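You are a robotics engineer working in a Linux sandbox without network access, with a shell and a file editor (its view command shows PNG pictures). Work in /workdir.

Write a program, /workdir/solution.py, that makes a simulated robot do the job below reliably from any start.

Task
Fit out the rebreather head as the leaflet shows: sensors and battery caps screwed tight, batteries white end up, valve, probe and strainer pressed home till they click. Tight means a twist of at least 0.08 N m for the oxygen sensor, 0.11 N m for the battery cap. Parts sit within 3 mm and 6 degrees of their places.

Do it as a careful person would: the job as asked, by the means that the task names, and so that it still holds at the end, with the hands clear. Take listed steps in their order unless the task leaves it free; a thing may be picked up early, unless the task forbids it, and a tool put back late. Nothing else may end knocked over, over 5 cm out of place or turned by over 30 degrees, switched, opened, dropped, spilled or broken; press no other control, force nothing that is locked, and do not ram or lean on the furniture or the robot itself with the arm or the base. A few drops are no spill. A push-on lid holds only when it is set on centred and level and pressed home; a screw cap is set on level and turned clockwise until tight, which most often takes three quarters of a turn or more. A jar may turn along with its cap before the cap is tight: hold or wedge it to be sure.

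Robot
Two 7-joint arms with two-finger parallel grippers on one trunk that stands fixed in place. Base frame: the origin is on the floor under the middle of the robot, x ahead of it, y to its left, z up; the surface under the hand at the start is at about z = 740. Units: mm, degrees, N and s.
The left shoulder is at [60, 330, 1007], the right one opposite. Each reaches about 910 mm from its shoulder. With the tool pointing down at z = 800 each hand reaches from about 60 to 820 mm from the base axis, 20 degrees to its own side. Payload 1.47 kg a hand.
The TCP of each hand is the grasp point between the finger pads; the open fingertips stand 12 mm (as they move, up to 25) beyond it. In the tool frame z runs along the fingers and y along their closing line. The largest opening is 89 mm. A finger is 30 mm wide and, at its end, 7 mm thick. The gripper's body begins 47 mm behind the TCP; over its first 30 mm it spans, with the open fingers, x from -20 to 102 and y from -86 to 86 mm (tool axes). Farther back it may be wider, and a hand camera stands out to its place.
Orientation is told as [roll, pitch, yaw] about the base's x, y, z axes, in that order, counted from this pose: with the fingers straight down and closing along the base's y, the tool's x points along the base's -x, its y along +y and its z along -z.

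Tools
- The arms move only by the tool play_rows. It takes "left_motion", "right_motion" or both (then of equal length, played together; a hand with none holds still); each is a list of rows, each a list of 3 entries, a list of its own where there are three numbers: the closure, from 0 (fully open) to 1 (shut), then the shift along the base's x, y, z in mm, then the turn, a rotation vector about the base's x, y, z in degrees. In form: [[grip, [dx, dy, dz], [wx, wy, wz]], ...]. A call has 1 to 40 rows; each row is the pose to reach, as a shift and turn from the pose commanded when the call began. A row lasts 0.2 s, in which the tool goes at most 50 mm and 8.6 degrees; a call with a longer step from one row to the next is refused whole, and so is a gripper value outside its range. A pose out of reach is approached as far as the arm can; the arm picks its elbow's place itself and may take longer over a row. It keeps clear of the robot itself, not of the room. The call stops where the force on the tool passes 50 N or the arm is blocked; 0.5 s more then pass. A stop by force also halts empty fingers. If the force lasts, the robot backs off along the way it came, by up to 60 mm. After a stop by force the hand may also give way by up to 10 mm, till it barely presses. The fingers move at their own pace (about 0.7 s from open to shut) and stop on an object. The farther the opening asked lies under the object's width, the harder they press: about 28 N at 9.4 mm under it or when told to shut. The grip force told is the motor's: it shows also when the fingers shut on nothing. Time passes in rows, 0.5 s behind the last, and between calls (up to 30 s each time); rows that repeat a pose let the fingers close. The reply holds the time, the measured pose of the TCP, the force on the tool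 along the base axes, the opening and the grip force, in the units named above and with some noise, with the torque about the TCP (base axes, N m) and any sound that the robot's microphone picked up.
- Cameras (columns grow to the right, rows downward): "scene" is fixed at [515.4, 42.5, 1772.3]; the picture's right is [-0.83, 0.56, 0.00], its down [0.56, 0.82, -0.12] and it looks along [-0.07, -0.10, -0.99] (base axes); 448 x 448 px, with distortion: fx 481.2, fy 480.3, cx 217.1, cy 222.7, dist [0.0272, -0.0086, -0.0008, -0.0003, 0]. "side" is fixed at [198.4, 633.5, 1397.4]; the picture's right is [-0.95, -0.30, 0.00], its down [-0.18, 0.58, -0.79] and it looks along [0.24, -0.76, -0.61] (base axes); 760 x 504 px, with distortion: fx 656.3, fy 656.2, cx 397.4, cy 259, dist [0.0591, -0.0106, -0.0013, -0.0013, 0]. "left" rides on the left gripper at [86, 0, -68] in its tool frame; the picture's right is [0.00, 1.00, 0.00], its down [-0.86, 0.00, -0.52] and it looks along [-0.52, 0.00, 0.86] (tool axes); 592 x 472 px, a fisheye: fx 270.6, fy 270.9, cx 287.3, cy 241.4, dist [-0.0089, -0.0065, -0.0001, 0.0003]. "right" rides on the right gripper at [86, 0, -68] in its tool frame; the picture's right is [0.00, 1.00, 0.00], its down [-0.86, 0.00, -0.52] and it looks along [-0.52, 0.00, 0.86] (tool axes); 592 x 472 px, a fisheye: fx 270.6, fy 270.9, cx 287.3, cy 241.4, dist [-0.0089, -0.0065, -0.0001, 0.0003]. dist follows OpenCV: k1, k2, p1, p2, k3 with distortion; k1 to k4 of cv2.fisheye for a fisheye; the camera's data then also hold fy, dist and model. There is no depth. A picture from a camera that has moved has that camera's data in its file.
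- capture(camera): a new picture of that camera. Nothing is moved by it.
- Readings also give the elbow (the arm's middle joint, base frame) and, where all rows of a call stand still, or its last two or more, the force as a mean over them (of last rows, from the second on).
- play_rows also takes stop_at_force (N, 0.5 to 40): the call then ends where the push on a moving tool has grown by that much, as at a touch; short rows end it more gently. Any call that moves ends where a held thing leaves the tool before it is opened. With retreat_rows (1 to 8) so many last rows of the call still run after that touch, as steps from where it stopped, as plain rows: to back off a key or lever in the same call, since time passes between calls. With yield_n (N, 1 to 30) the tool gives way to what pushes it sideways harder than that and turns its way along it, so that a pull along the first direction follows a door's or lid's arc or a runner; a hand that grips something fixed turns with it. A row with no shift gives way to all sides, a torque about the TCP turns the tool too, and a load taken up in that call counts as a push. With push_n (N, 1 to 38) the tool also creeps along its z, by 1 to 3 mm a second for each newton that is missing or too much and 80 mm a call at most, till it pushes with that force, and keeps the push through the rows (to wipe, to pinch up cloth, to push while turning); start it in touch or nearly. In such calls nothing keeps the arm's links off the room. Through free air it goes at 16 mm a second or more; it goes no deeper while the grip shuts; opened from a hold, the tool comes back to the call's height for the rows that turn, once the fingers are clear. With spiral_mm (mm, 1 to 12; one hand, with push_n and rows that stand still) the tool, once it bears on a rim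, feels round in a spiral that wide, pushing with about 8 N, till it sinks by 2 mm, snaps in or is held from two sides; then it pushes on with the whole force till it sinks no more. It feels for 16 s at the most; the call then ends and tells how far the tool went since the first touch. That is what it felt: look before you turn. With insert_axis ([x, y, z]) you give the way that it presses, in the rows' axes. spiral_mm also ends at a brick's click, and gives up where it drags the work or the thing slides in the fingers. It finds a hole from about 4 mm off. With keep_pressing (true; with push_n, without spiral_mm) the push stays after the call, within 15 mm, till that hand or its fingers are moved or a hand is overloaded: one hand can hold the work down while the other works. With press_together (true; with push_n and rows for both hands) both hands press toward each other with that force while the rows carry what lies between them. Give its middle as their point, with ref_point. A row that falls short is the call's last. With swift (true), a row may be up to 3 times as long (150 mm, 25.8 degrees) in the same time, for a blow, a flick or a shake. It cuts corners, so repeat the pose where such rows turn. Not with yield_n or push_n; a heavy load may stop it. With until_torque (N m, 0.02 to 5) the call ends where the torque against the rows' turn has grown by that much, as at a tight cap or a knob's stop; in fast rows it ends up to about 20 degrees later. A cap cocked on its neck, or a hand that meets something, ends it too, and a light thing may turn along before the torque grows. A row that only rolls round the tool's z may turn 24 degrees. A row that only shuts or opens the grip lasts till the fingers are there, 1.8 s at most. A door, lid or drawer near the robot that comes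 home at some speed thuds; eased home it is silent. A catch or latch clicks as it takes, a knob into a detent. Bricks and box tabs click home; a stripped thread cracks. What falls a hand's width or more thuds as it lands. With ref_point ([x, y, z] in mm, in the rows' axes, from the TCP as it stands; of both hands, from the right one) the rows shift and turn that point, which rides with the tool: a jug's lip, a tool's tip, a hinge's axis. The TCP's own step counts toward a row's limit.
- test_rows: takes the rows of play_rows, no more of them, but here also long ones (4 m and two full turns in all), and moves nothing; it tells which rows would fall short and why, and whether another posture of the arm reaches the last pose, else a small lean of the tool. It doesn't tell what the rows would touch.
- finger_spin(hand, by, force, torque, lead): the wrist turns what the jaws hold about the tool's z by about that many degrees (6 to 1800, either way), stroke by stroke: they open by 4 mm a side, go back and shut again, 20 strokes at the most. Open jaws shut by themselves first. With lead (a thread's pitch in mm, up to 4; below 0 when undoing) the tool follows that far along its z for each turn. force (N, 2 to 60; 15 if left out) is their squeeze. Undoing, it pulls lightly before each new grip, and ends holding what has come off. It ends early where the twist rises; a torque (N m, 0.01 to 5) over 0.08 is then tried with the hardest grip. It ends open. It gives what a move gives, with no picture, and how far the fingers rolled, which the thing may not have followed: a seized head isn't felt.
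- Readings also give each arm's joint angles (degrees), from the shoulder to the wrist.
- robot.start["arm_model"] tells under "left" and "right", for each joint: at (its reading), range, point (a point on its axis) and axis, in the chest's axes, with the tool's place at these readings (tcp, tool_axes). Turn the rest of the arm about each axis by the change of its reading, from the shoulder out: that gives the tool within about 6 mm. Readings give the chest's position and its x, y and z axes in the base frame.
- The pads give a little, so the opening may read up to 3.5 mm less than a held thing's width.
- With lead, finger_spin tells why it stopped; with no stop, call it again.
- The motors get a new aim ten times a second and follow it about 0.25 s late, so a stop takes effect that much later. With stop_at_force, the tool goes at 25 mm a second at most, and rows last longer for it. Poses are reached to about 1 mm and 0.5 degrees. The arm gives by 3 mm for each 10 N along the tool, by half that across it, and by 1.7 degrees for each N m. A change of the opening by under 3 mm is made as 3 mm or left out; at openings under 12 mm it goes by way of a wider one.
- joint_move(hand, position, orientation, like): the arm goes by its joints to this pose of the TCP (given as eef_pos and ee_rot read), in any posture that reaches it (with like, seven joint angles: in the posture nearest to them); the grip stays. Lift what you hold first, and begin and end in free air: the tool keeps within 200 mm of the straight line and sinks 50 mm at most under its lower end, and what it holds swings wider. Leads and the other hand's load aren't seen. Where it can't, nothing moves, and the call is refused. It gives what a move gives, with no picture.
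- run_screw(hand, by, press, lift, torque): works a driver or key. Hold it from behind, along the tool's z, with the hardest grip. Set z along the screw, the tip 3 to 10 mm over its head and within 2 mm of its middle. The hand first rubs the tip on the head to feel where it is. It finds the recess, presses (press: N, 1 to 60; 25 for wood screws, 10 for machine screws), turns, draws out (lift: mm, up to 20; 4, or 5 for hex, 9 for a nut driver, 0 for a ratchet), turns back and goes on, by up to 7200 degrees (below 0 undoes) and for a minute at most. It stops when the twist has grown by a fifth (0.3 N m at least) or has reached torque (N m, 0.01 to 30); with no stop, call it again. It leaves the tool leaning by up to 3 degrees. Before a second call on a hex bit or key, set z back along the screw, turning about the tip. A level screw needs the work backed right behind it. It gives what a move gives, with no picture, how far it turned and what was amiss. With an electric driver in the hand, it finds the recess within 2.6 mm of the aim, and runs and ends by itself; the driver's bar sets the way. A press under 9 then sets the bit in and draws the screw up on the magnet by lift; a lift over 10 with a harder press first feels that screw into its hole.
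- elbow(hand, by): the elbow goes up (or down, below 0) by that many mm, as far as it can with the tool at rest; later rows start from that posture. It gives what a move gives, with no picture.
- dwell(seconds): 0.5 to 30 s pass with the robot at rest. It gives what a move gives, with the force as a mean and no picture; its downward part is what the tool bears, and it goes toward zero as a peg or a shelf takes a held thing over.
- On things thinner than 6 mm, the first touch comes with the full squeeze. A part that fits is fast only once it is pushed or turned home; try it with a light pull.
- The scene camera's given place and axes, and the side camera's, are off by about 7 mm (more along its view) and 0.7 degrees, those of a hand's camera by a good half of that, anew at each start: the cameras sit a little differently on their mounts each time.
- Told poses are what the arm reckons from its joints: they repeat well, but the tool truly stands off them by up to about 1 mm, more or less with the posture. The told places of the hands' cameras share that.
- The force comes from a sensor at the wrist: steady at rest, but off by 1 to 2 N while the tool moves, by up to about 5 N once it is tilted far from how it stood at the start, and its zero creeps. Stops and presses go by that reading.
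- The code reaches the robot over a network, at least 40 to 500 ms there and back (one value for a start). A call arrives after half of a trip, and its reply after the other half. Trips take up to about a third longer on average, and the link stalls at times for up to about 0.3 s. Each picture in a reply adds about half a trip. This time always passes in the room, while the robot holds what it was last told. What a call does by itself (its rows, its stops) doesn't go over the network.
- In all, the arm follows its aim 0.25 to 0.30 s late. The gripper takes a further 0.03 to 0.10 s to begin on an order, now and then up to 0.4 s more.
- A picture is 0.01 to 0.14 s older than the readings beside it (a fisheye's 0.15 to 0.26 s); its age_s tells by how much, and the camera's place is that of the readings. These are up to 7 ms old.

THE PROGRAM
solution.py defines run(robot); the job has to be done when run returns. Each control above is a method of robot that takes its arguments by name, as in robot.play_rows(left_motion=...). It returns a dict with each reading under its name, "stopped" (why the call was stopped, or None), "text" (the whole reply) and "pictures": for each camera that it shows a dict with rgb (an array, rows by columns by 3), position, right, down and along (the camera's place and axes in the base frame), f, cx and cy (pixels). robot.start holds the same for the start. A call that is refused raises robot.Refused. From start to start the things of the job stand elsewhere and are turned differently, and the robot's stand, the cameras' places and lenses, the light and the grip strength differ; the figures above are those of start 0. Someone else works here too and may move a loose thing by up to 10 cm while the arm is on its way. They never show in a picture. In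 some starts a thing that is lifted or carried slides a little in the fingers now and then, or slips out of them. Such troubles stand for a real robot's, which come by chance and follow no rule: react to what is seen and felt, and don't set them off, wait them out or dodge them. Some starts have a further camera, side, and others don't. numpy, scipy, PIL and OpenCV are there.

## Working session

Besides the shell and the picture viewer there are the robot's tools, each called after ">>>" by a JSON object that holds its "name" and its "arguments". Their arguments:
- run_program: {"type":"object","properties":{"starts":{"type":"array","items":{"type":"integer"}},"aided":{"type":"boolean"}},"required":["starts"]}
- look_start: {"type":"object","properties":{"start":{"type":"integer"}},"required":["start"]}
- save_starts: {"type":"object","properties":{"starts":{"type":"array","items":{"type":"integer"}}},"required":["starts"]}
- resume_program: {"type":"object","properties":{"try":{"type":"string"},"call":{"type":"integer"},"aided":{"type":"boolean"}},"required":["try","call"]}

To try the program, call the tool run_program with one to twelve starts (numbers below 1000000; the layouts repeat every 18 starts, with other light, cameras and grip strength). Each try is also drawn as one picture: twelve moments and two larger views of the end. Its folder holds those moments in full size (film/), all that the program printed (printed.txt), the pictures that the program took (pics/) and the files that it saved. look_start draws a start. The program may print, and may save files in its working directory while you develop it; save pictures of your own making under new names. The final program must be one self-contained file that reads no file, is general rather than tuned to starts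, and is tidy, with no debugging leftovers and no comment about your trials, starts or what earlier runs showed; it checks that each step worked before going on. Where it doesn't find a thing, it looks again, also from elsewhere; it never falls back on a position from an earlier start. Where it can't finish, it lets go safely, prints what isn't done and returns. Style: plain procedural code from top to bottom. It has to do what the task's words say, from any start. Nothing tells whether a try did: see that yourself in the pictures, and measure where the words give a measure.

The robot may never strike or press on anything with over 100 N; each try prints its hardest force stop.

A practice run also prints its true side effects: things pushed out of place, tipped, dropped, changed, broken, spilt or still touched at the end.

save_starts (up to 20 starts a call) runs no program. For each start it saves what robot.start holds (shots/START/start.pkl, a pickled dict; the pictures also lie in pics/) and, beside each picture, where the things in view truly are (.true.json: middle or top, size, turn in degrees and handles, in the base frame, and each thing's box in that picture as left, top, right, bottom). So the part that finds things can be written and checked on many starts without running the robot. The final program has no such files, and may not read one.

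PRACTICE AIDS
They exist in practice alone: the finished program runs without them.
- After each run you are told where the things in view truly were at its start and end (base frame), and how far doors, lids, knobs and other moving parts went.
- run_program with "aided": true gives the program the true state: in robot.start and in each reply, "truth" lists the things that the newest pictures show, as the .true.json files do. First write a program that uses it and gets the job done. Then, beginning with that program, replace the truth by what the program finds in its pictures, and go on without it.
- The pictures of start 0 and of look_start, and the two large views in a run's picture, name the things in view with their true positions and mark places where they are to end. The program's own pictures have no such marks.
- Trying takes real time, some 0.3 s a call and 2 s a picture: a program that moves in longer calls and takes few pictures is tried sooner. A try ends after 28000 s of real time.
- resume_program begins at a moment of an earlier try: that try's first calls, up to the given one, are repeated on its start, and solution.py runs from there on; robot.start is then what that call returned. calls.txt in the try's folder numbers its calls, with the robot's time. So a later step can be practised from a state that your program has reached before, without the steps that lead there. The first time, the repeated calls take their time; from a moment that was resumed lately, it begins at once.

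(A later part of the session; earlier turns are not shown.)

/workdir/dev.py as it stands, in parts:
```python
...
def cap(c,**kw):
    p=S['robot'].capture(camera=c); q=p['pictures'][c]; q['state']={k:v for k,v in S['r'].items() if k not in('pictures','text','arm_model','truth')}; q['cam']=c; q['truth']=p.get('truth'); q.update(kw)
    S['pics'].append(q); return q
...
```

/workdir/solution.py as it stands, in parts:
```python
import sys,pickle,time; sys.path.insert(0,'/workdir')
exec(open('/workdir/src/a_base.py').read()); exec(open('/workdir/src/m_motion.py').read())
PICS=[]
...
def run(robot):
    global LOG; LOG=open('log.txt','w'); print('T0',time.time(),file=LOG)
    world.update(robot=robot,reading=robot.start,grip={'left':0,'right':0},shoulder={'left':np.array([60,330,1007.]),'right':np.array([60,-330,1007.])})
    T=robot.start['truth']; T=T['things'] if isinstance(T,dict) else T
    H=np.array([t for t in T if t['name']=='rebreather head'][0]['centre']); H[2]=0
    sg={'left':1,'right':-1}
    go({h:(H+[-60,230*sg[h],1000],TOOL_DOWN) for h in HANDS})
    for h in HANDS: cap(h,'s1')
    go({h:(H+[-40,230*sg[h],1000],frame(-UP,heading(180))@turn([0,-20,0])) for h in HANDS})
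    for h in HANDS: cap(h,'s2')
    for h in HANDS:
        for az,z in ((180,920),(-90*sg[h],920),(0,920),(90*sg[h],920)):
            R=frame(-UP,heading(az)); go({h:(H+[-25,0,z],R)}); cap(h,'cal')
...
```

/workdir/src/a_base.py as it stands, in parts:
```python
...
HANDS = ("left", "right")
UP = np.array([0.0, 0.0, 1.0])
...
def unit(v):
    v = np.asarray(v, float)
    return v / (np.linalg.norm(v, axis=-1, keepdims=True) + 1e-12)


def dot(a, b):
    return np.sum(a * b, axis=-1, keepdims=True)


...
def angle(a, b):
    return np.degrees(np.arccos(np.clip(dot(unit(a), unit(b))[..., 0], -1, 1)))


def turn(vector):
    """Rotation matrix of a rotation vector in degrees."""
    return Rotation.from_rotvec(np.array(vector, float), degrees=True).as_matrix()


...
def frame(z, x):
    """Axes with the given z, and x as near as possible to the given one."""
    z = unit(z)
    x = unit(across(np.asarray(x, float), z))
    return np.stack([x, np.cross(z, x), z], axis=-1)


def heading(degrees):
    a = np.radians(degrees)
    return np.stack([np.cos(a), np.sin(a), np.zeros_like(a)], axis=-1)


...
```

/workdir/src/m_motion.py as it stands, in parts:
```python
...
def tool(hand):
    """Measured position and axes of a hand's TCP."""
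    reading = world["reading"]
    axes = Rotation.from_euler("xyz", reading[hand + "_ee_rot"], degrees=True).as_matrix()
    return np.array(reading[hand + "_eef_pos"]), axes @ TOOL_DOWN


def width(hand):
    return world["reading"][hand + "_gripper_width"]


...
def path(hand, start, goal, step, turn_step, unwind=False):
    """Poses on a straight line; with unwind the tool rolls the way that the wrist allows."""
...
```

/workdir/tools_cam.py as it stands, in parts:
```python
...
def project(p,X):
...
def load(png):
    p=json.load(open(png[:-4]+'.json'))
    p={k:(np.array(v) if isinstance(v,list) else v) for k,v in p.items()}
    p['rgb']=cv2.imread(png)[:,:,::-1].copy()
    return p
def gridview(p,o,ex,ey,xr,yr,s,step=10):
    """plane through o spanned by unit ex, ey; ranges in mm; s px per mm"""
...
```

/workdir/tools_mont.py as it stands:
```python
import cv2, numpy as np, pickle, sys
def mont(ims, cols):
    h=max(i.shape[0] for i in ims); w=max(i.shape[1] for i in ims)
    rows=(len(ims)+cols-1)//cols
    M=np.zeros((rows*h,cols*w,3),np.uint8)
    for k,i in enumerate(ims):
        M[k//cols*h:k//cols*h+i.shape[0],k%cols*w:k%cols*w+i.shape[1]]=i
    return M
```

```bash
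cd /workdir; python3 -c "
from tools_mont import *
from tools_cam import *
P,T=pickle.load(open('runs/005_start0/pics.pkl','rb'))
print([(i,p['cam'][0],p['tag']) for i,p in enumerate(P)])
H=np.array([530,-30,0])
a=gridview(P[4],H+[0,0,790],[0,1,0],[1,0,0],(-100,100),(-100,110),4)
b=gridview(P[9],H+[-40,0,750],[0,1,0],[0,0,-1],(-100,100),(-160,50),4)
cv2.imwrite('v/l1.png',np.hstack([a,b]))
print(P[4]['position'],P[9]['position'])
"
```

```text
[(0, 'l', 's1'), (1, 'r', 's1'), (2, 'l', 's2'), (3, 'r', 's2'), (4, 'l', 'cal'), (5, 'l', 'cal'), (6, 'l', 'cal'), (7, 'l', 'cal'), (8, 'l', 'cal'), (9, 'l', 'cal'), (10, 'l', 'sensor contact bar'), (11, 'l', 'centre tube'), (12, 'l', 'water trap sleeve'), (13, 'l', 'oxygen sensor'), (14, 'r', 'cal'), (15, 'r', 'cal'), (16, 'r', 'cal'), (17, 'r', 'cal'), (18, 'r', 'cal'), (19, 'r', 'cal'), (20, 'r', 'battery'), (21, 'r', 'battery'), (22, 'r', 'oxygen sensor'), (23, 'r', 'battery cap'), (24, 'r', 'battery cap'), (25, 'r', 'solenoid valve'), (26, 'r', 'temperature probe'), (27, 'r', 'strainer cap')]
[418.2 -29.  987.3] [ 450.   -28.3 1006.3]
```

View /workdir/v/l1.png

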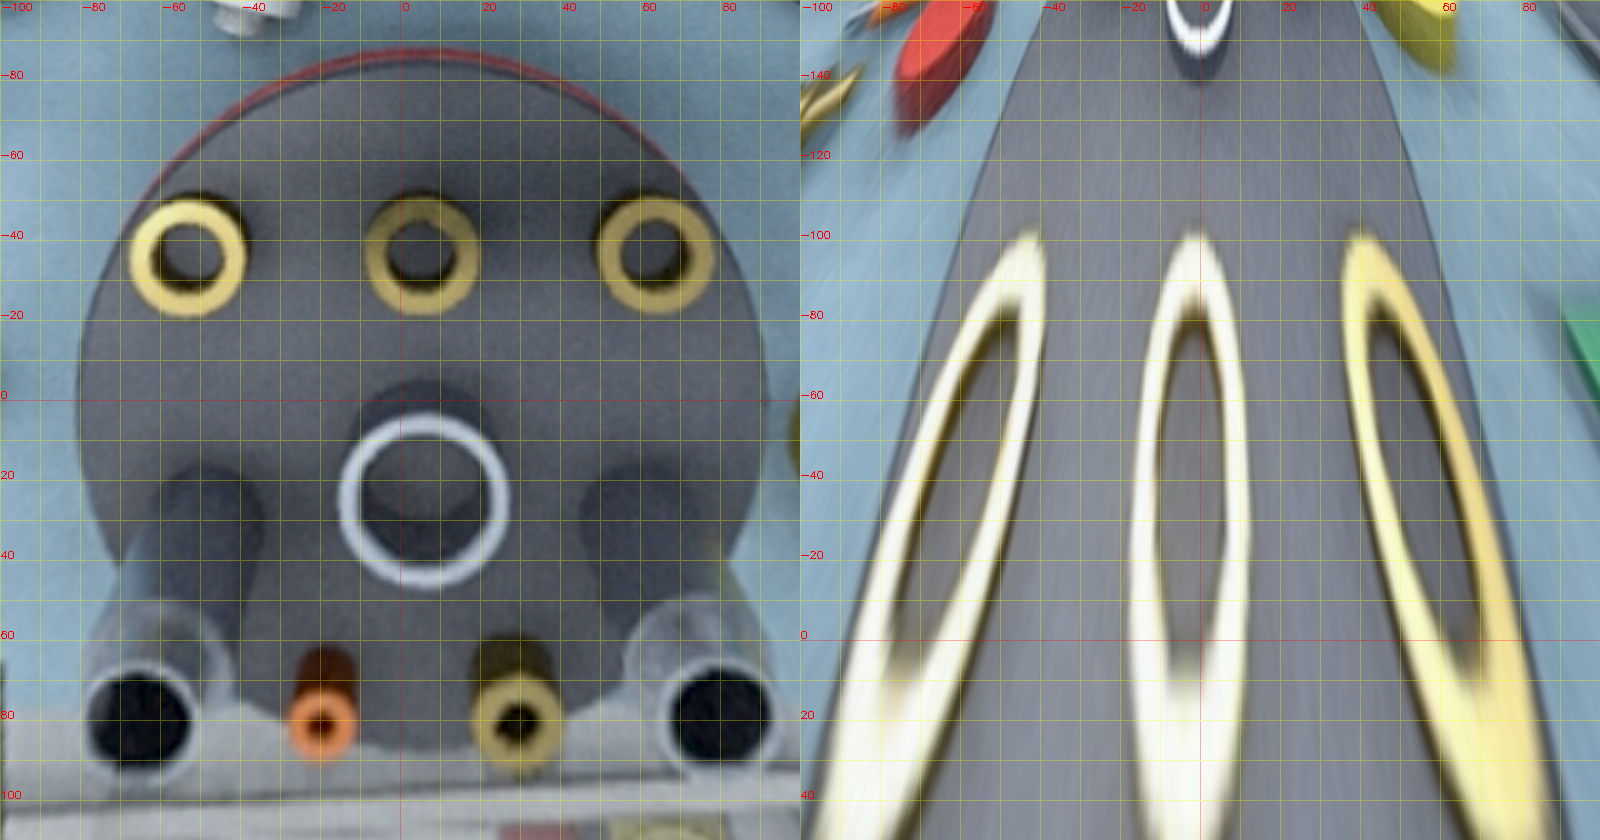

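```bash
cd /workdir; cat > ba_head.py <<'E'
from tools_mont import *
from tools_cam import *
from scipy.optimize import least_squares
from scipy.sparse import lil_matrix
exec(open('src/a_base.py').read())
def corrected(p,c):
    A=np.array([p['right'],p['down'],p['along']]).T
    q=dict(p); B=A@turn(c[3:]); q['position']=p['position']+A@c[:3]; q['right'],q['down'],q['along']=B.T
    return q
# x,y,z,ro,ri
G=np.array([[-38,56,796,14,8.5],[-38,0,796,14,8.5],[-38,-56,796,14,8.5],[18,0,800,20.5,16.5],[35,55,843,11.5,9.5],[35,-55,843,11.5,9.5],[68,22,802,11,4.5],[68,-24,802,8,3],[0,0,788,86,0]],float)
A=heading(np.arange(0,360,10.))
def samp(im,uv): 
    uv=uv.astype(np.float32); s=uv.shape[:-1]; uv=uv.reshape(-1,s[-1],2)
    return cv2.remap(im,uv[...,0],uv[...,1],cv2.INTER_CUBIC).reshape(s)
def circ(G,k,which,idx): return G[k,:3]+A[idx]*G[k,3+which][:,None]
K,Wh,I=[a.ravel() for a in np.meshgrid(np.arange(9),[0,1],np.arange(36),indexing='ij')]
m=~((K==8)&(Wh==1)); K,Wh,I=K[m],Wh[m],I[m]
def edges(p,G,H,L):
    X=H+circ(G,K,Wh,I); uv=project(p,X); t=project(p,X+.3*np.cross(UP,A[I]))-uv; o=project(p,X+.3*A[I])-uv
    n=unit(t[:,::-1]*[1,-1]); n*=np.sign(dot(n,o))
    s=np.arange(-L,L+.01,.25)
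    v=samp(p['L'],uv[:,None]+s[None,:,None]*n[:,None]); g=(v[:,4:]-v[:,:-4])*np.where((Wh==1)|(K==8),1,-1)[:,None]; s=s[2:-2]
    j=np.argmax(g,1); ok=(j>0)&(j<len(s)-1)&(g.max(1)>8); j=np.clip(j,1,len(s)-2); r=np.arange(len(j))
    a,b,c=g[r,j-1],g[r,j],g[r,j+1]; d=s[j]+.25*np.clip(.5*(a-c)/(a-2*b+c-1e-9),-.5,.5)
    ok&=uv[:,1]<285
    return ok,n,uv+n*d[:,None]
runs=[]
for s in (0,2,3,13,16):
    P,T=pickle.load(open(f'runs/005_start{s}/pics.pkl','rb'))
    H=np.array([t for t in T if t['name']=='rebreather head'][0]['centre']); H[2]=0
    for h in HANDS:
        L=[p for p in P if p['cam']==h and p['tag']=='cal']
        for p in L: p['L']=cv2.GaussianBlur(p['rgb'].astype(np.float32)@np.float32([.6,.4,0]),(0,0),.5)
        runs.append((s,h,H,L))
pics=[(ri,p) for ri,r in enumerate(runs) for p in r[3]]
# coarse shift for each picture
shift=[]
for ri,p in pics:
    H=runs[ri][2]; d=np.array([[x,y,0] for x in range(-12,13) for y in range(-12,13)],float)
    ring=(G[:4,None,:3]+A*G[:4,3:].mean(1)[:,None,None]).reshape(-1,3); out=(G[:4,None,:3]+A*(G[:4,3]+2.5)[:,None,None]).reshape(-1,3)
    sc=samp(p['L'],project(p,H+d[:,None]+ring)).mean(1)-samp(p['L'],project(p,H+d[:,None]+out)).mean(1)
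    shift.append(d[np.argmax(sc)])
C=np.zeros((len(runs),9)); N=np.zeros((len(pics),6))
for it in range(6):
    E=[]
    for i,(ri,p) in enumerate(pics):
        if it==0: E.append(edges(p,G,runs[ri][2]+shift[i],6))
        else: E.append(edges(corrected(p,C[ri,:6]+N[i]),G,runs[ri][2]+C[ri,6:],[0,5,4,3,2.5,2.5][it]))
    def unpack(x): return x[:45].reshape(9,5),x[45:45+C.size].reshape(C.shape),x[45+C.size:].reshape(N.shape)
    def f(x):
        G_,C_,N_=unpack(x); X=circ(G_,K,Wh,I); o=[]
        for i,(ri,p) in enumerate(pics):
            ok,n,t=E[i]; r=((project(corrected(p,C_[ri,:6]+N_[i]),X[ok]+runs[ri][2]+C_[ri,6:])-t[ok])*n[ok]).sum(1)
            o.append(np.sign(r)*np.sqrt(np.log1p((r/.4)**2)))
        return np.concatenate(o+[(N_/[.4,.4,.4,.05,.05,.05]).ravel(),(C_/[4,4,4,.4,.4,.4,.5,.5,.5]).ravel(),[G_[8,4]]])
    x=np.concatenate([G.ravel(),C.ravel(),N.ravel()]); r=f(x); S=lil_matrix((len(r),len(x)),dtype=int); k=0
    for i,(ri,p) in enumerate(pics):
        ok=E[i][0]; n=ok.sum()
        for kk in range(9): 
            rows=k+np.nonzero(K[ok]==kk)[0]; S[np.ix_(rows,np.arange(kk*5,kk*5+5))]=1
        S[k:k+n,45+ri*9:54+ri*9]=1; S[k:k+n,45+C.size+i*6:51+C.size+i*6]=1; k+=n
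    for j in range(N.size): S[k+j,45+C.size+j]=1
    k+=N.size
    for j in range(C.size): S[k+j,45+j]=1
    S[-1,44]=1
    from scipy.optimize._numdiff import approx_derivative, group_columns
    from scipy.sparse.linalg import spsolve
    S=S.tocsr(); grp=group_columns(S)
    for _ in range(6):
        J=approx_derivative(f,x,method='2-point',abs_step=1e-4,sparsity=(S,grp)); r=f(x)
        dx=-spsolve((J.T@J).tocsc(),J.T@r)
        x=min((x+a*dx for a in (.25,.5,1)),key=lambda y:(f(y)**2).sum())
    G,C,N=unpack(x); print(it,np.median(abs(f(x))),len(r))
np.set_printoptions(suppress=True,precision=2,linewidth=150)
print(G); print(C); print(N.std(0))
pickle.dump({(r[0],r[1]):C[i] for i,r in enumerate(runs)},open('calib0.pkl','wb'))
E
time python3 ba_head.py
```

```text
0 0.6033668964026542 28656
1 0.5174435893979659 31480
2 0.5159885606871266 31453
3 0.5114253246254247 31369
4 0.5115849178830799 31323
5 0.5098574677389578 31331
[[-42.13  56.21 801.3   13.69   8.7 ]
 [-42.22   0.21 801.27  13.73   8.72]
 [-42.19 -55.84 801.27  13.68   8.71]
 [ 11.92   0.1  807.29  19.82  15.86]
 [ 27.97  54.03 843.36  11.68   9.82]
 [ 27.91 -53.91 843.41  11.63   9.82]
 [ 65.83  22.01 805.33  10.69   5.55]
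 [ 65.78 -23.96 805.27   7.83   3.15]
 [ -0.29   0.12 789.48  88.06   0.  ]]
[[-3.49  0.88 -3.82 -0.15 -0.01  0.1   0.85  1.32 -0.19]
 [ 6.04 -0.83 -7.26 -0.1  -0.18 -0.46  0.11  0.04  0.27]
 [-0.01  3.64 -6.79  0.31  0.17  0.03 -1.05  0.13  0.79]
 [-4.02  2.21 -4.83  0.06  0.13  0.34 -0.44 -0.85 -0.46]
 [-0.49  4.89 -1.77 -0.07  0.83 -0.11 -1.04  0.76 -0.03]
 [-0.47 -0.21  2.84 -0.02  0.07  0.31 -0.21  0.15 -0.35]
 [-0.66 -0.52 -5.16  0.11  0.1   0.14  0.2  -0.21 -0.46]
 [-2.09 -3.31 -0.06 -0.91  0.5  -0.18  0.19 -0.2   0.29]
 [ 0.28 -1.36  8.36 -0.47  0.3   0.44  0.45 -1.25 -0.23]
 [-1.64  1.15  0.46 -0.28  0.31 -0.12  0.93  0.12  0.37]]
[0.5  0.45 0.41 0.05 0.06 0.12]
real	0m18.889s
user	0m17.709s
sys	0m1.225s
```

```bash
cd /workdir
cat > /tmp/v.py <<'E'
import sys; sys.path.insert(0,'/workdir')
from tools_mont import *
from tools_cam import *
exec(open('src/a_base.py').read())
def corrected(p,c):
    A=np.array([p['right'],p['down'],p['along']]).T
    q=dict(p); B=A@turn(c[3:6]); q['position']=p['position']+A@c[:3]; q['right'],q['down'],q['along']=B.T
    return q
CAL=pickle.load(open('calib0.pkl','rb'))
ims=[]
for s,name,k in [(0,'oxygen sensor',0),(0,'solenoid valve',0),(3,'temperature probe',0),(3,'battery',1),(3,'battery cap',0),(16,'centre tube',0)]:
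    P,T=pickle.load(open(f'runs/005_start{s}/pics.pkl','rb'))
    L=[t for t in T if t['name']==name and t['tilt']>45]
    cands=[(p,t) for p in P if p['tag']==name for t in L if np.hypot(*(p['tool'][0]+p['tool'][1][:,0]*30-t['centre'])[:2])<8]
    p,t=cands[0]; p=corrected(p,CAL[s,p['cam']]); c=np.array(t['centre'])+CAL[s,p['cam']][6:]
    a=heading(t['yaw']+90.); e=unit(np.cross(a,c-p['position']))
    print(name,t,p['position']-c)
    ims.append(gridview(p,c,e,a,(-27,27),(-46,46),9,5))
cv2.imwrite('v/l1.png',mont(ims,3))
E
python3 /tmp/v.py
```

```text
oxygen sensor {'name': 'oxygen sensor', 'centre': [374.0, 206.0, 765.0], 'size': [29.0, 29.0, 52.0], 'yaw': 92.0, 'tilt': 91, 'foot_top_z': [748.0, 783.0]} [ 55.8223731    5.23002127 192.49888028]
solenoid valve {'name': 'solenoid valve', 'centre': [519.0, -232.0, 764.0], 'size': [25.0, 25.0, 53.0], 'yaw': -31.0, 'tilt': 90, 'foot_top_z': [747.0, 780.0]} [ 36.63446488  48.88049461 194.96159474]
temperature probe {'name': 'temperature probe', 'centre': [584.0, -197.0, 758.0], 'size': [15.0, 15.0, 49.0], 'yaw': 75.0, 'tilt': 90, 'foot_top_z': [750.0, 767.0]} [ 54.47190588 -13.74284004 193.42511304]
battery {'name': 'battery', 'centre': [378.0, -329.0, 749.0], 'size': [18.0, 18.0, 65.0], 'yaw': -90.0, 'tilt': 90, 'foot_top_z': [736.0, 762.0]} [ 55.81573768   0.53639038 203.41839536]
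battery cap {'name': 'battery cap', 'centre': [395.0, 18.0, 757.0], 'size': [33.0, 33.0, 28.0], 'yaw': 92.0, 'tilt': 90, 'foot_top_z': [737.0, 777.0]} [-53.01537204  -2.98677662 198.59889382]
centre tube {'name': 'centre tube', 'centre': [665.0, 273.0, 758.0], 'size': [42.0, 42.0, 80.0], 'yaw': 167.0, 'tilt': 96, 'foot_top_z': [725.0, 792.0]} [-11.38829894 -49.79089776 187.07282103]
```

View /workdir/v/l1.png

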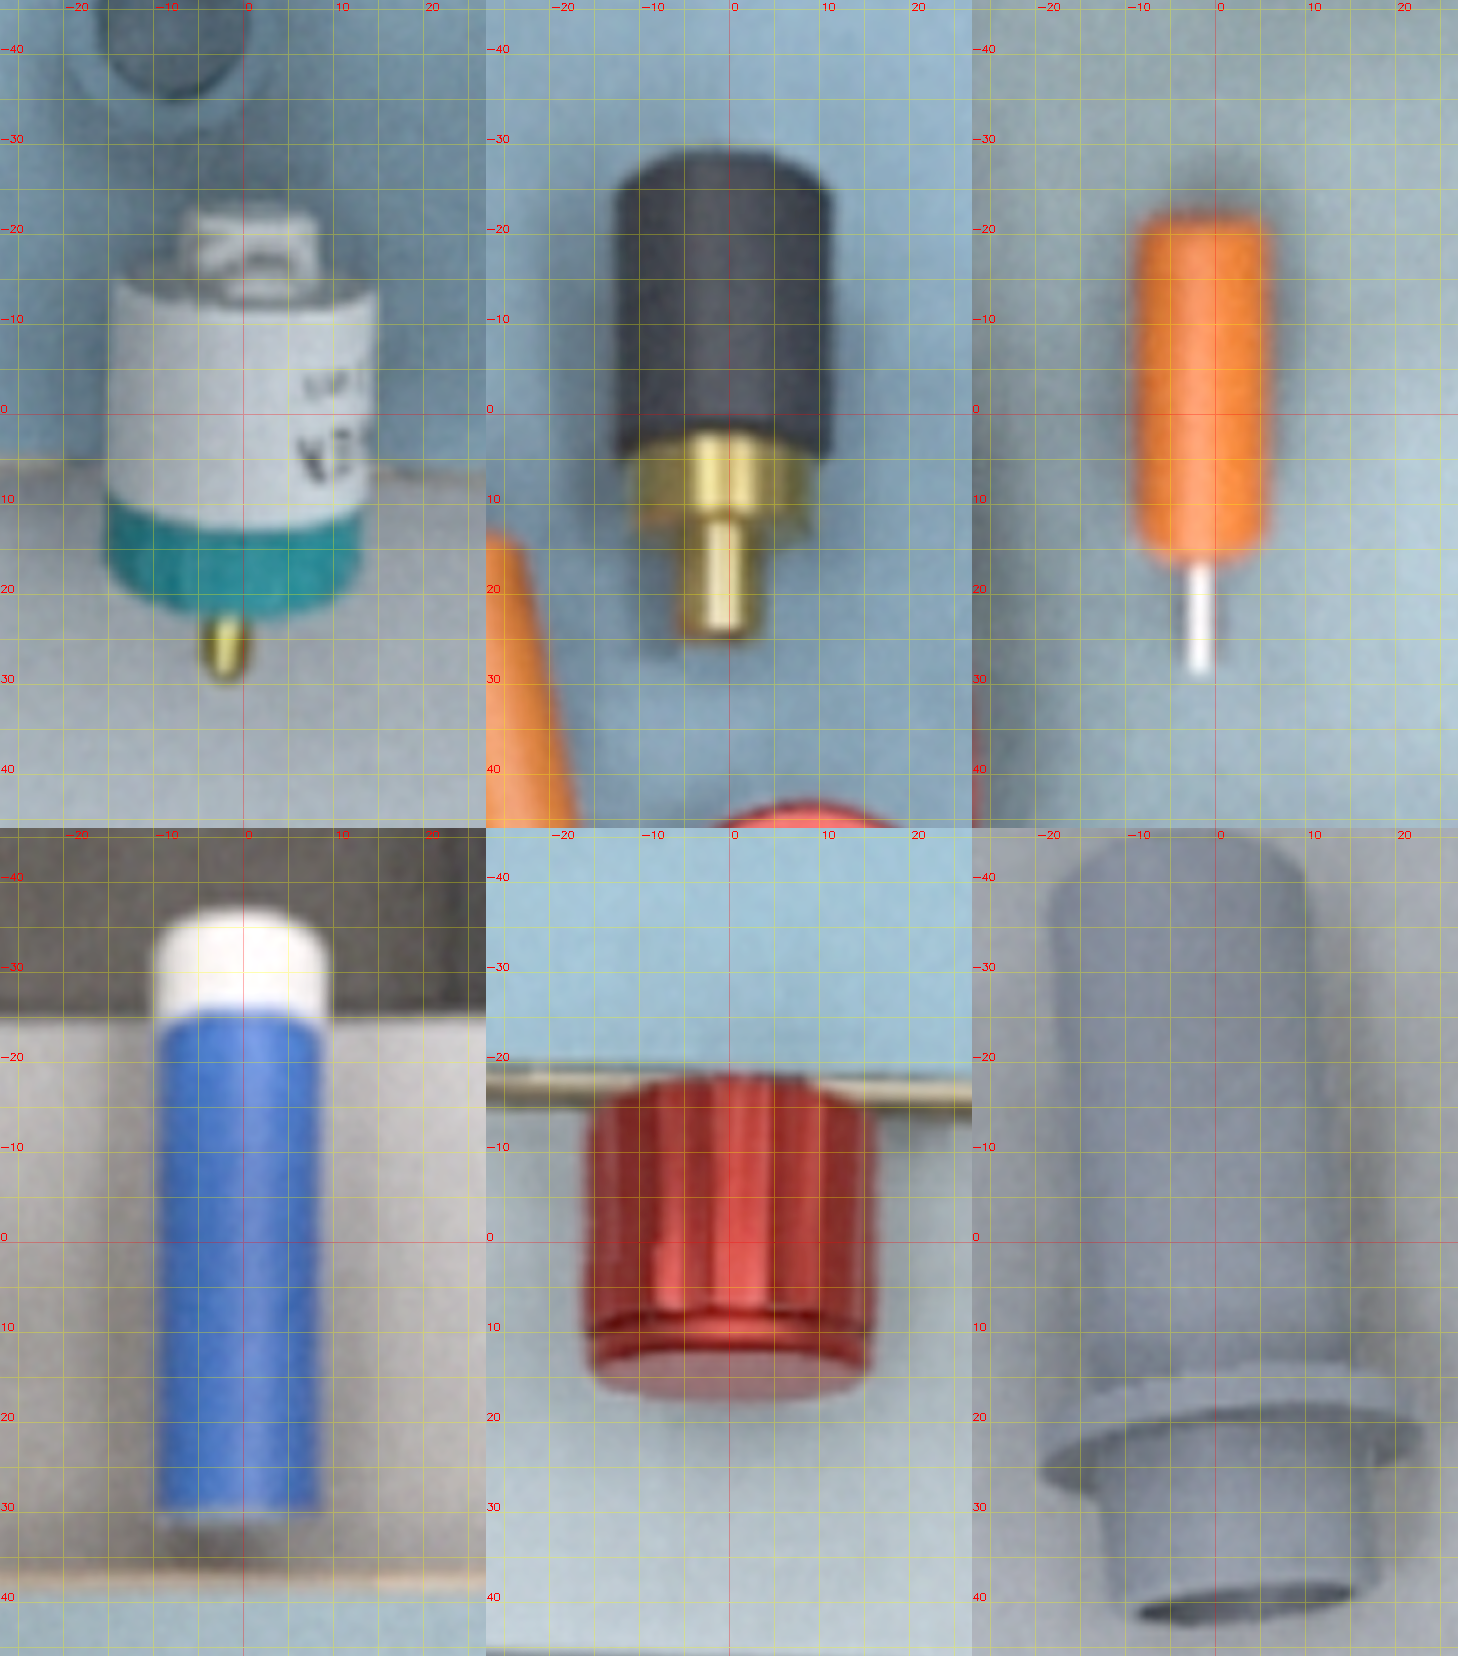

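```bash
cd /workdir; cat >> tools_cam.py <<'E'
def corrected(p,c):
    from scipy.spatial.transform import Rotation
    A=np.array([p['right'],p['down'],p['along']]).T
    q=dict(p); B=A@Rotation.from_rotvec(c[3:6],degrees=True).as_matrix(); q['position']=p['position']+A@c[:3]; q['right'],q['down'],q['along']=B.T
    return q
E
cat > /tmp/v.py <<'E'
import sys; sys.path.insert(0,'/workdir')
from tools_mont import *
from tools_cam import *
exec(open('src/a_base.py').read())
CAL=pickle.load(open('calib0.pkl','rb'))
ims=[]
for s,h in [(0,'left'),(3,'right'),(16,'left')]:
    P,T=pickle.load(open(f'runs/005_start{s}/pics.pkl','rb'))
    L=[p for p in P if p['cam']==h]
    p=corrected(L[0],CAL[s,h]); p['rgb']=np.percentile([q['rgb'] for q in L],80,axis=0).astype(np.uint8)
    o,R=p['tool']
    ims.append(np.hstack([gridview(p,o+R[:,0]*15,R[:,1],-R[:,2],(30,65),(-20,25),9,5),gridview(p,o+R[:,1]*44.35,-R[:,0],-R[:,2],(-20,22),(-20,25),9,5),gridview(p,o-R[:,1]*44.35,-R[:,0],-R[:,2],(-20,22),(-20,25),9,5),gridview(p,o+R[:,0]*15,-R[:,1],-R[:,2],(30,65),(-20,25),9,5)]))
cv2.imwrite('v/l1.png',np.vstack(ims))
E
python3 /tmp/v.py
```

```text
(no output)
```

View /workdir/v/l1.png

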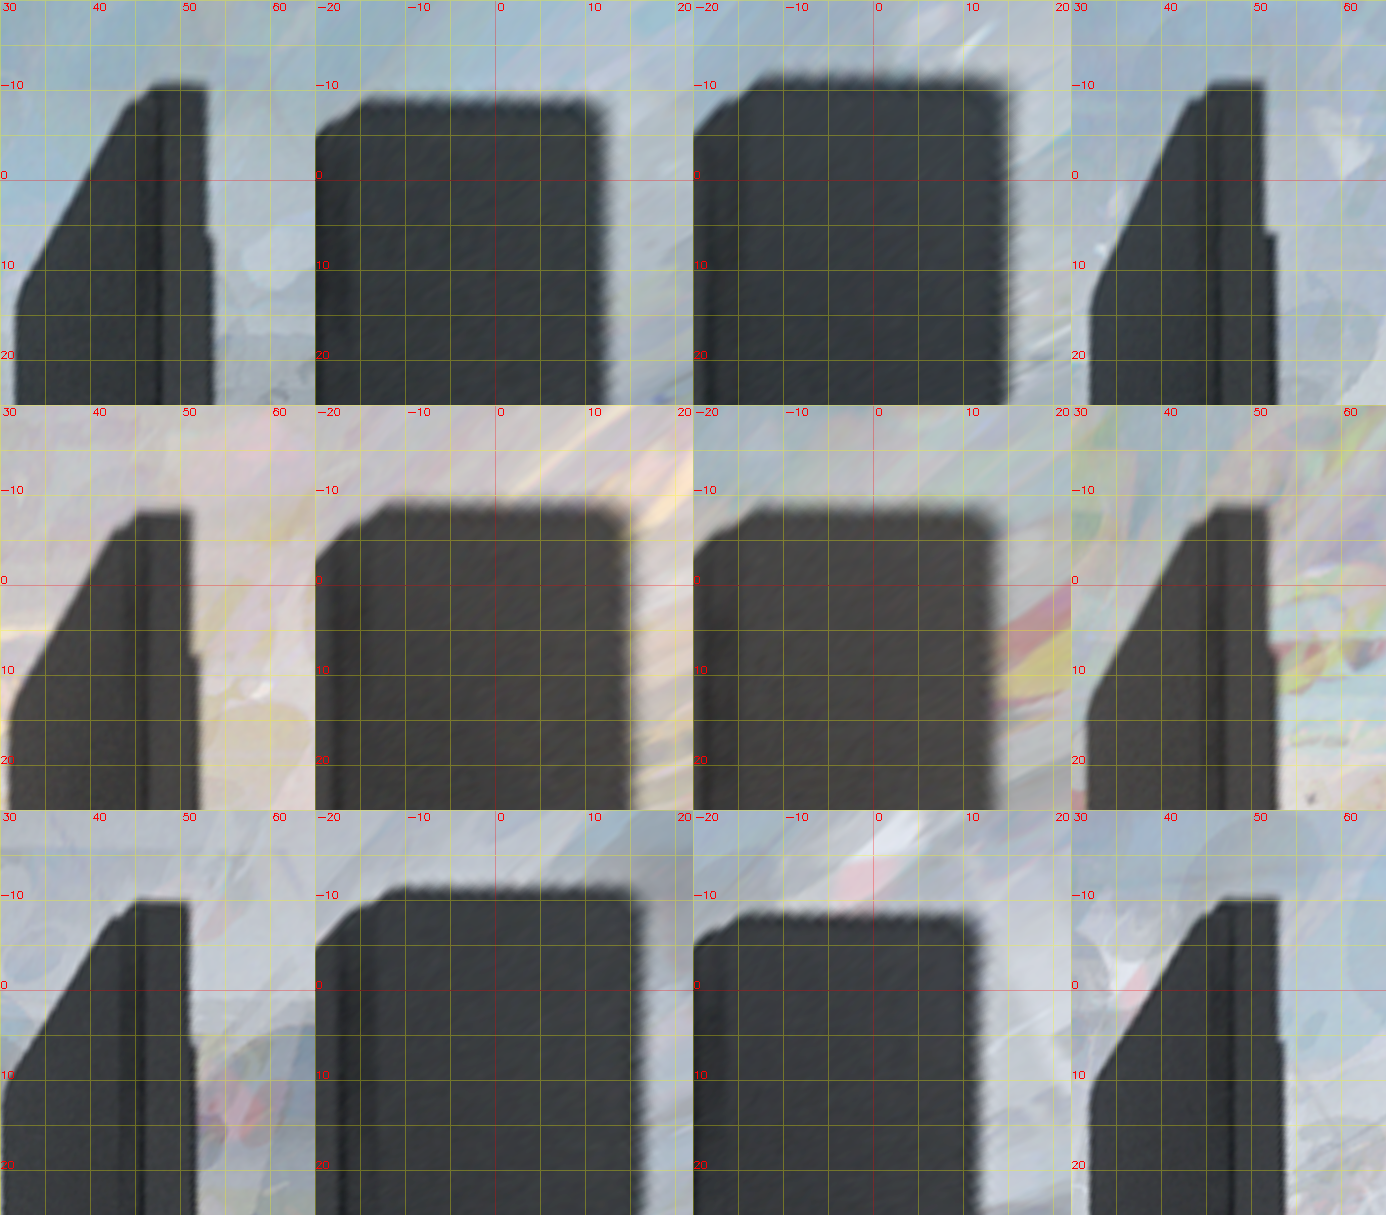

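```bash
cd /workdir; cat > src/c_camera.py <<'E'
def aim(view):
    """Sets a view's camera pose from the told one and the calibration of that camera."""
    shift = world["calibration"].get(view["camera"], np.zeros(6))
    told = np.column_stack([view["right"], view["down"], view["along"]])
    view["eye"] = view["position"] + told @ shift[:3]
    view["axes"] = told @ turn(shift[3:])
    return view


def make_view(camera, picture):
    view = dict(picture, camera=camera, maps={})
    view["image"] = cv2.GaussianBlur(picture["rgb"].astype(np.float32), (0, 0), 0.6)
    if camera in HANDS:
        view["tool"], view["width"] = tool(camera), width(camera)
    return aim(view)


def look(camera):
    return make_view(camera, world["robot"].capture(camera=camera)["pictures"][camera])


def project(view, points):
    local = (points - view["eye"]) @ view["axes"]
    x, y, z = local[..., 0], local[..., 1], local[..., 2]
    k = view["dist"]
    if view["model"] == "fisheye":
        radius = np.hypot(x, y) + 1e-9
        t = np.arctan2(radius, z)
        scale = t * (1 + k[0] * t**2 + k[1] * t**4 + k[2] * t**6 + k[3] * t**8) / radius
    else:
        z = np.maximum(z, 1.0)
        r2 = np.minimum((x * x + y * y) / z**2, 2.0)
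        scale = (1 + k[0] * r2 + k[1] * r2**2) / z
    return np.stack([view["f"] * x * scale + view["cx"], view["fy"] * y * scale + view["cy"]], axis=-1)


def sample(image, pixels, method=cv2.INTER_LINEAR):
    """Image values at any array of pixels; 0 outside the image."""
    flat = pixels.reshape(-1, 2).astype(np.float32)
    grid = np.resize(flat, (len(flat) // 1024 + 1, 1024, 2))
    values = cv2.remap(image, grid, None, method).reshape(-1, *image.shape[2:])
    return values[: len(flat)].reshape(pixels.shape[:-1] + image.shape[2:])


def in_picture(view, points):
    pixels = project(view, points)
    rows, columns = view["image"].shape[:2]
    inside = (pixels > 6).all(-1) & (pixels < [columns - 6, rows - 6]).all(-1)
    return inside & (angle(points - view["eye"], view["axes"][:, 2]) < 60)


def edge_errors(view, points, tangents, outward, reach, strength):
    """Looks across each projected edge point for the edge in the picture.

    strength turns the pixels along the search lines into edge strengths. Returns the errors
    in pixels, how they change with the points' positions, and the strengths found.
    """
    pixels = project(view, points)
    slope = np.stack([project(view, points + 0.1 * e) - pixels for e in np.eye(3)], axis=-1) * 10
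    along = unit(np.einsum("nij,nj->ni", slope, tangents))
    normal = along[:, ::-1] * [1, -1]
    normal *= np.where(dot(normal, np.einsum("nij,nj->ni", slope, outward)) < 0, -1, 1)
    steps = np.arange(-reach - 2.5, reach + 2.6, 0.5)
    lines = pixels[:, None] + steps[:, None] * normal[:, None]
    found = strength(lines, along)
    steps = steps[4:-4]
    peaks = (found[:, 1:-1] >= found[:, :-2]) & (found[:, 1:-1] > found[:, 2:])
    ranked = peaks * found[:, 1:-1] / (1 + (steps[1:-1] / reach) ** 2)
    best, rows = np.argmax(ranked, axis=1) + 1, np.arange(len(points))
    a, b, c = (found[rows, best + i] for i in (-1, 0, 1))
    errors = steps[best] + 0.25 * np.clip((a - c) / np.minimum(a - 2 * b + c, -1e-6), -1, 1)
    return errors, np.einsum("ni,nij->nj", normal, slope), b * (ranked.max(axis=1) > 0)


def steps_along(view, lines, along):
    """Colour change over one pixel, outward along search lines."""
    values = sum(sample(view["image"], lines + s * along[:, None], cv2.INTER_CUBIC) for s in (-0.7, 0.7))
    return (values[:, 5:-3] - values[:, 3:-5]) / 2


def brightening(view, signs):
    """Edge strength for edges that get brighter (1) or darker (-1) outward."""
    return lambda lines, along: steps_along(view, lines, along) @ [0.6, 0.4, 0.0] * np.reshape(signs, (-1, 1))


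def trust(errors, strengths, scale):
    """Weights of edge points: strong ones that agree with the model count."""
    return np.clip((strengths - 2) / 8, 0, 1) / (1 + (errors / scale) ** 2) ** 2
E
cat > src/d_head.py <<'E'
def on_head(points, head=None):
    """From the head's frame, whose origin is on the table under its middle, to the base frame."""
    head = world["head"] if head is None else head
    return head[:3] + np.asarray(points, float) @ turn(head[3] * UP).T


def ring_points(names, radius, count):
    spokes = heading(np.arange(count) * 360 / count)
    rings = [np.array(SOCKETS[name][:3]) + spokes * radius(*SOCKETS[name][3:]) for name in names]
    return np.concatenate(rings), np.tile(spokes, (len(names), 1))


def search_head(view, guess, span, step, yaws):
    """The head's pose near a guess at which its bright rings stand out most, and by how much."""
    names = [name for name in SOCKETS if "well" not in name]
    light = np.log(view["image"] @ np.float32([0.6, 0.4, 0.0]) + 10)
    bright = ring_points(names, lambda outer, inner: (outer + inner) / 2, 8)[0]
    dark = ring_points(names, lambda outer, inner: outer + 3.5, 8)[0]
    offsets = np.arange(-span, span + 0.1, step)
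    shifts = np.stack(np.meshgrid(offsets, offsets, [0.0]), axis=-1).reshape(-1, 1, 3)
    best = (-np.inf, guess)
    for yaw in yaws:
        pose = guess + [0, 0, 0, yaw]
        rings, beside = (sample(light, project(view, on_head(p, pose) + shifts)) for p in (bright, dark))
        scores = np.clip(rings - beside, -0.4, 0.4).mean(axis=1)
        best = max(best, (scores.max(), pose + np.append(shifts[scores.argmax()], 0)), key=lambda b: b[0])
    return best


def ring_errors(view, head, names, reach):
    """Edge errors on the rims of the named sockets."""
    outer, spokes = ring_points(names, lambda outer, inner: outer, 24)
    inner = ring_points(names, lambda outer, inner: inner, 24)[0]
    points = on_head(np.vstack([outer, inner]), head)
    spokes = np.vstack([spokes, spokes]) @ turn(head[3] * UP).T
    signs = np.repeat([-1, 1], len(outer))
    errors, slopes, found = edge_errors(view, points, np.cross(UP, spokes), spokes, reach, brightening(view, signs))
    return points, errors, slopes, found * (in_picture(view, points) & ~behind_hand(view, points))


def finger_errors(view, reach):
    """Edge errors on the outline of the hand's own fingers."""
    half, tip = view["width"] / 2, fingertip(view["width"])
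    points, tangents, outward = [], [], []
    for side in (-1, 1):
        mirror = np.array([1, side, 1])
        for start, end, out in FINGER_EDGES:
            line = np.linspace(start, end, 10) + [0, half, tip]
            points.append(line * mirror)
            tangents.append(np.tile(unit(line[-1] - line[0]) * mirror, (10, 1)))
            outward.append(np.tile(out * mirror, (10, 1)))
    position, axes = view["tool"]
    points, tangents, outward = (np.concatenate(a) @ axes.T for a in (points, tangents, outward))
    return (points + position, *edge_errors(view, points + position, tangents, outward, reach, brightening(view, 1)))


def calibrate(hand, views):
    """Fits the hand camera's mounting and the head's pose to views of the head and the fingers."""
    world["calibration"][hand] = np.zeros(6)
    for reach in (24, 24, 16, 8):
        rows, values = [np.eye(3) / 4], [-world["calibration"][hand][:3] / 4]
        for view in map(aim, views):
            _, errors, slopes, found = finger_errors(view, reach)
            weight = trust(errors, found, reach / 2) ** 0.5
            rows.append(-slopes @ view["axes"] * weight[:, None])
            values.append(errors * weight)
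        world["calibration"][hand][:3] += np.linalg.lstsq(np.vstack(rows), np.concatenate(values))[0]
    seen = [search_head(aim(view), world["head"], 12, 1.5, (-2, 0, 2))[1] for view in views]
    head = np.median(seen, axis=0)
    drift = np.array(seen)[:, :3] - head[:3]
    spread = np.concatenate([[4, 4, 4, 0.4, 0.4, 0.4], [99, 99, 5, 99], np.full(drift.size, 0.4)])
    for reach in (4, 4, 3, 3, 2, 2):
        state = np.concatenate([world["calibration"][hand], [0, 0, head[2] - TABLE_Z, 0], drift.ravel()])
        rows, values, matched = [np.diag(1 / spread)], [-state / spread], []
        for i, view in enumerate(map(aim, views)):
            rings = ring_errors(view, head + np.append(drift[i], 0), SOCKETS, reach)
            for on_rings, (points, errors, slopes, found) in ((True, rings), (False, finger_errors(view, reach))):
                row = np.zeros((len(points), len(spread)))
                row[:, :3] = -slopes @ view["axes"]
                row[:, 3:6] = np.radians(np.cross(slopes, points - view["eye"]) @ view["axes"])
                if on_rings:
                    row[:, 6:9] = row[:, 10 + 3 * i : 13 + 3 * i] = slopes
                    row[:, 9] = np.radians(np.cross(points - head[:3], slopes)[:, 2])
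                    matched.append(np.mean((found > 4) & (abs(errors) < 1)))
                weight = trust(errors, found, reach / 2) ** 0.5
                rows.append(row * weight[:, None])
                values.append(errors * weight)
        change = np.linalg.lstsq(np.vstack(rows), np.concatenate(values))[0]
        world["calibration"][hand] += change[:6]
        head, drift = head + change[6:10], drift + change[10:].reshape(-1, 3)
    return head, np.median(matched)
E
cat > src/b_data.py <<'E'
TABLE_Z = 740.0

# Sockets in the head's frame: x, y, height of the rim over the table, outer and inner radius.
SOCKETS = {
    "left sensor port": (-42, 56, 61.3, 13.7, 8.7),
    "middle sensor port": (-42, 0, 61.3, 13.7, 8.7),
    "right sensor port": (-42, -56, 61.3, 13.7, 8.7),
    "centre port": (12, 0, 67.3, 19.8, 15.9),
    "left well": (28, 54, 103.3, 11.7, 9.8),
    "right well": (28, -54, 103.3, 11.7, 9.8),
    "valve port": (66, 22, 65.3, 10.7, 5.5),
    "probe port": (66, -24, 65.3, 7.8, 3.2),
}

# Outline of a finger as its camera sees it, from the tip of the pad: start, end, outward direction.
FINGER_EDGES = [
    ((-10, 0, -2.3), (10, 0, -2.3), np.array([0, 0, 1])),
    ((-13.5, 0, -24), (-13.5, 0, -7), np.array([0, -1, 0])),
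    ((15, 3.0, -2.0), (15, 5.5, -2.0), np.array([0, 0, 1])),
    ((15, 7.2, -15), (15, 7.2, -4), np.array([0, 1, 0])),
]
E
cat > src/e_hand.py <<'E'
def fingertip(opening):
    """How far the fingertips stand beyond the TCP."""
    return np.sqrt(55**2 - (opening / 2 - 8.95) ** 2) - 30


def hand_boxes(opening):
    """The hand as boxes in the tool frame: their low and their high corners."""
    half, tip = opening / 2, fingertip(opening)
    elbow = 59 + 0.305 * opening
    finger = [
        ((-15.5, half, tip - 10), (15.5, half + 7.5, tip)),
        ((-15.5, half, tip - 45), (15.5, half + 12.5, tip - 10)),
        ((-14, half, tip - 70), (14, half + 22, tip - 45)),
        ((-8, half, tip - 95), (8, elbow, tip - 57)),
    ]
    mirrored = [((a[0], -b[1], a[2]), (b[0], -a[1], b[2])) for a, b in finger]
    body = [
        ((-29, -53, -100), (29, 53, -46)),
        ((-39, -53, -160), (39, 53, -100)),
        ((-62, -20, -118), (-29, 20, -80)),
        ((72, -15, -99), (108, 15, -65)),
        ((39, -8, -125), (80, 8, -85)),
        ((-50, -50, -290), (50, 50, -160)),
    ]
    boxes = np.array(finger + mirrored + body, float)
    return boxes[:, 0], boxes[:, 1]


def behind_hand(view, points):
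    """Which points a hand hides from its own camera."""
    if view["camera"] not in HANDS:
        return np.zeros(points.shape[:-1], bool)
    position, axes = view["tool"]
    eye = (view["eye"] - position) @ axes
    rays = ((points - view["eye"]) @ axes + 1e-9)[..., None, :]
    low, high = (corner[:9] for corner in hand_boxes(view["width"]))
    near, far = (low - eye) / rays, (high - eye) / rays
    enter, leave = np.minimum(near, far).max(axis=-1), np.maximum(near, far).min(axis=-1)
    return ((enter < leave) & (enter < 1) & (leave > 0)).any(axis=-1)
E
cat > off.py <<'E'
import glob,pickle,sys,time
sys.path.insert(0,'/workdir')
from tools_mont import mont
for f in sorted(glob.glob('/workdir/src/*.py')): exec(compile(open(f).read(),f,'exec'))
np.set_printoptions(suppress=True,precision=2,linewidth=160)
def offview(p):
    v=dict(p,camera=p['cam'],maps={}); v['image']=cv2.GaussianBlur(p['rgb'].astype(np.float32),(0,0),.6); return aim(v)
def load(s,run='005'):
    world.clear(); world['calibration']={}
    P,T=pickle.load(open(f'/workdir/runs/{run}_start{s}/pics.pkl','rb'))
    H=np.array([t for t in T if t['name']=='rebreather head'][0]['centre']); world['head']=np.array([H[0],H[1],740,0])
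    return [offview(p) for p in P],T
STARTS=[0,2,3,5,9,11,13,16,17]
E
cat > /tmp/c.py <<'E'
exec(open('/workdir/off.py').read())
R=[];HH=[]
for s in STARTS:
    V,T=load(s)
    for h in HANDS:
        L=[v for v in V if v['camera']==h and v['tag']=='cal']
        t=time.time(); head,m=calibrate(h,L)
        fe=np.array([np.where(e[3]>8,e[1],np.nan) for e in [finger_errors(aim(v),2) for v in L]]).reshape(len(L),2,4,10)
        per=[]
        for v in L:
            hd=head.copy()
            for _ in range(3):
                p,e,sl,f=ring_errors(v,hd,SOCKETS,3); w=trust(e,f,1)**.5
                hd[:3]+=np.linalg.lstsq(sl*w[:,None],e*w)[0]
            per.append(hd[:3]-world['head'][:3])
        print(s,h,world['calibration'][h],head-world['head'],round(m,2),np.nanmedian(fe,axis=(0,3)).ravel(),np.std(per,0),round(time.time()-t,1))
        R.append(np.nanmedian(fe,axis=(0,3)).ravel()); HH.append(per)
print(np.mean(R,0)); HH=np.array(HH); print(HH[0::2].mean(0),HH[1::2].mean(0),HH.mean((0,1)),HH.std(0).mean(0))
E
python3 /tmp/c.py
```

```text
0 left [-3.06  2.21 -3.69  0.09 -0.02 -0.11] [ 0.65  1.72 -0.01  0.13] 0.93 [-0.38  0.7  -0.05  0.97 -0.07  0.01  0.48 -0.09] [0.98 0.5  0.68] 0.5
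0 right [ 6.22 -1.07 -6.36 -0.07 -0.16 -0.5 ] [ 0.05  0.13 -0.62 -0.02] 0.96 [ 0.1   0.52 -0.31  0.8   0.13  0.31 -0.05  0.46] [0.44 0.48 0.42] 0.4
2 left [-0.34  3.14 -5.64  0.31  0.22  0.04] [-1.28  0.17 -0.32 -0.05] 0.93 [-0.57  0.65  0.83  0.49 -0.31 -0.17 -0.49 -0.6 ] [0.53 0.76 0.5 ] 0.4
2 right [-4.4   2.05 -4.55  0.07  0.26  0.31] [-0.57 -0.88 -0.9   0.03] 0.93 [ 0.48  0.64 -0.01  0.62  0.11  0.73 -0.02  0.33] [0.4  0.79 0.36] 0.4
3 left [ 0.04  4.21 -0.79 -0.08  0.78 -0.22] [-1.15  0.87 -1.18  0.  ] 0.93 [-0.32  0.63 -0.09  0.16  0.58  1.36  0.03  0.03] [0.4  0.57 0.24] 0.4
3 right [-0.71 -1.22  3.7  -0.13  0.22  0.08] [-0.29  0.6  -1.5   0.2 ] 0.91 [ 0.42  0.62 -0.15  0.51  0.3   0.67 -0.06  0.11] [0.5  0.82 0.56] 0.4
5 left [-3.25  3.5  -7.15 -0.16  0.57  0.13] [ 0.43 -0.66 -1.31 -0.3 ] 0.92 [ 0.66  1.02  0.31 -0.07  0.07  0.   -0.27  0.94] [0.54 0.7  0.77] 0.4
5 right [ 1.13 -2.36 -1.33 -0.33 -0.05 -0.05] [-0.43  0.75 -0.22  0.12] 0.94 [ 0.31  0.69 -0.09  0.38  0.26  0.93  0.06  0.45] [0.92 1.25 0.12] 0.4
9 left [ 0.85 -1.51 -0.27 -0.14  0.19  0.02] [ 0.99  1.33  0.4  -0.1 ] 0.92 [-0.24  0.94  0.26  1.28  0.17  0.86 -0.1   0.81] [0.6  0.78 1.29] 0.4
9 right [ 0.03  1.41 -0.15 -0.11  0.37 -0.42] [ 1.26 -1.56 -0.05 -0.26] 0.9 [ 0.43  0.52 -0.19  0.44  0.01  0.13 -0.07  0.58] [0.6  0.6  0.31] 0.4
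11 left [ 0.73  0.25  1.2  -0.07  0.09  0.07] [-1.06  0.37 -0.93 -0.14] 0.9 [-0.06  0.58 -0.32 -1.33 -0.39  0.82  0.24 -0.02] [0.48 0.39 0.41] 0.4
11 right [ 1.13 -0.86 -1.36 -0.28 -0.22 -0.25] [-0.26  0.43 -0.5   0.05] 0.9 [ 0.32  0.65 -0.05  0.67  0.2   0.05 -0.19  0.15] [0.25 0.33 0.45] 0.4
13 left [ 0.94 -0.09 -5.55  0.16 -0.18  0.11] [ 0.12 -0.29 -0.12 -0.15] 0.88 [-0.08  0.24  0.06  0.61  0.29  0.53  0.62  0.13] [0.81 1.16 0.27] 0.4
13 right [-2.16 -3.37  0.42 -0.85  0.54 -0.3 ] [ 0.22  0.   -0.23  0.06] 0.9 [ 0.29  0.5  -0.75  0.63  0.25  0.58 -0.45  0.63] [0.41 0.52 0.64] 0.4
16 left [-0.73 -0.55  8.44 -0.33  0.5   0.27] [ 0.23 -0.99 -0.17  0.16] 0.91 [ 0.91  1.38  0.34  0.43 -0.5  -0.45  0.52 -0.71] [0.37 0.55 0.57] 0.4
16 right [-2.11  1.58  0.23 -0.25  0.42 -0.33] [0.81 0.41 0.83 0.15] 0.96 [ 0.3   0.67 -1.02  1.27  0.18  0.51 -0.72  0.87] [0.2  0.33 0.3 ] 0.4
17 left [ 0.71  1.25 -5.55 -0.25  0.55 -0.44] [ 1.61  1.02 -0.32  0.33] 0.86 [ 0.41 -0.7  -0.77  0.3   0.99  0.1  -0.17  0.45] [0.12 0.28 0.24] 0.4
17 right [-0.22 -4.75  9.69  0.1   0.33 -0.13] [0.27 0.3  0.2  0.26] 0.95 [-0.03  0.9  -0.35  0.38  0.2   0.84 -0.04  1.05] [0.32 0.43 0.3 ] 0.6
[ 0.16  0.62 -0.13  0.48  0.14  0.43 -0.04  0.31]
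[[ 0.24  0.19  0.  ]
 [ 0.02  0.64 -0.83]
 [-0.15  0.29 -0.6 ]
 [ 0.31  0.87 -0.41]
 [ 0.09  0.39 -0.33]
 [-0.21  0.05 -0.41]] [[-0.05  0.52 -0.37]
 [ 0.08 -0.15 -0.22]
 [ 0.05 -0.18 -0.18]
 [ 0.44 -0.15 -0.49]
 [-0.    0.21 -0.21]
 [ 0.23 -0.12 -0.62]] [ 0.09  0.21 -0.39] [0.94 1.02 0.75]
```

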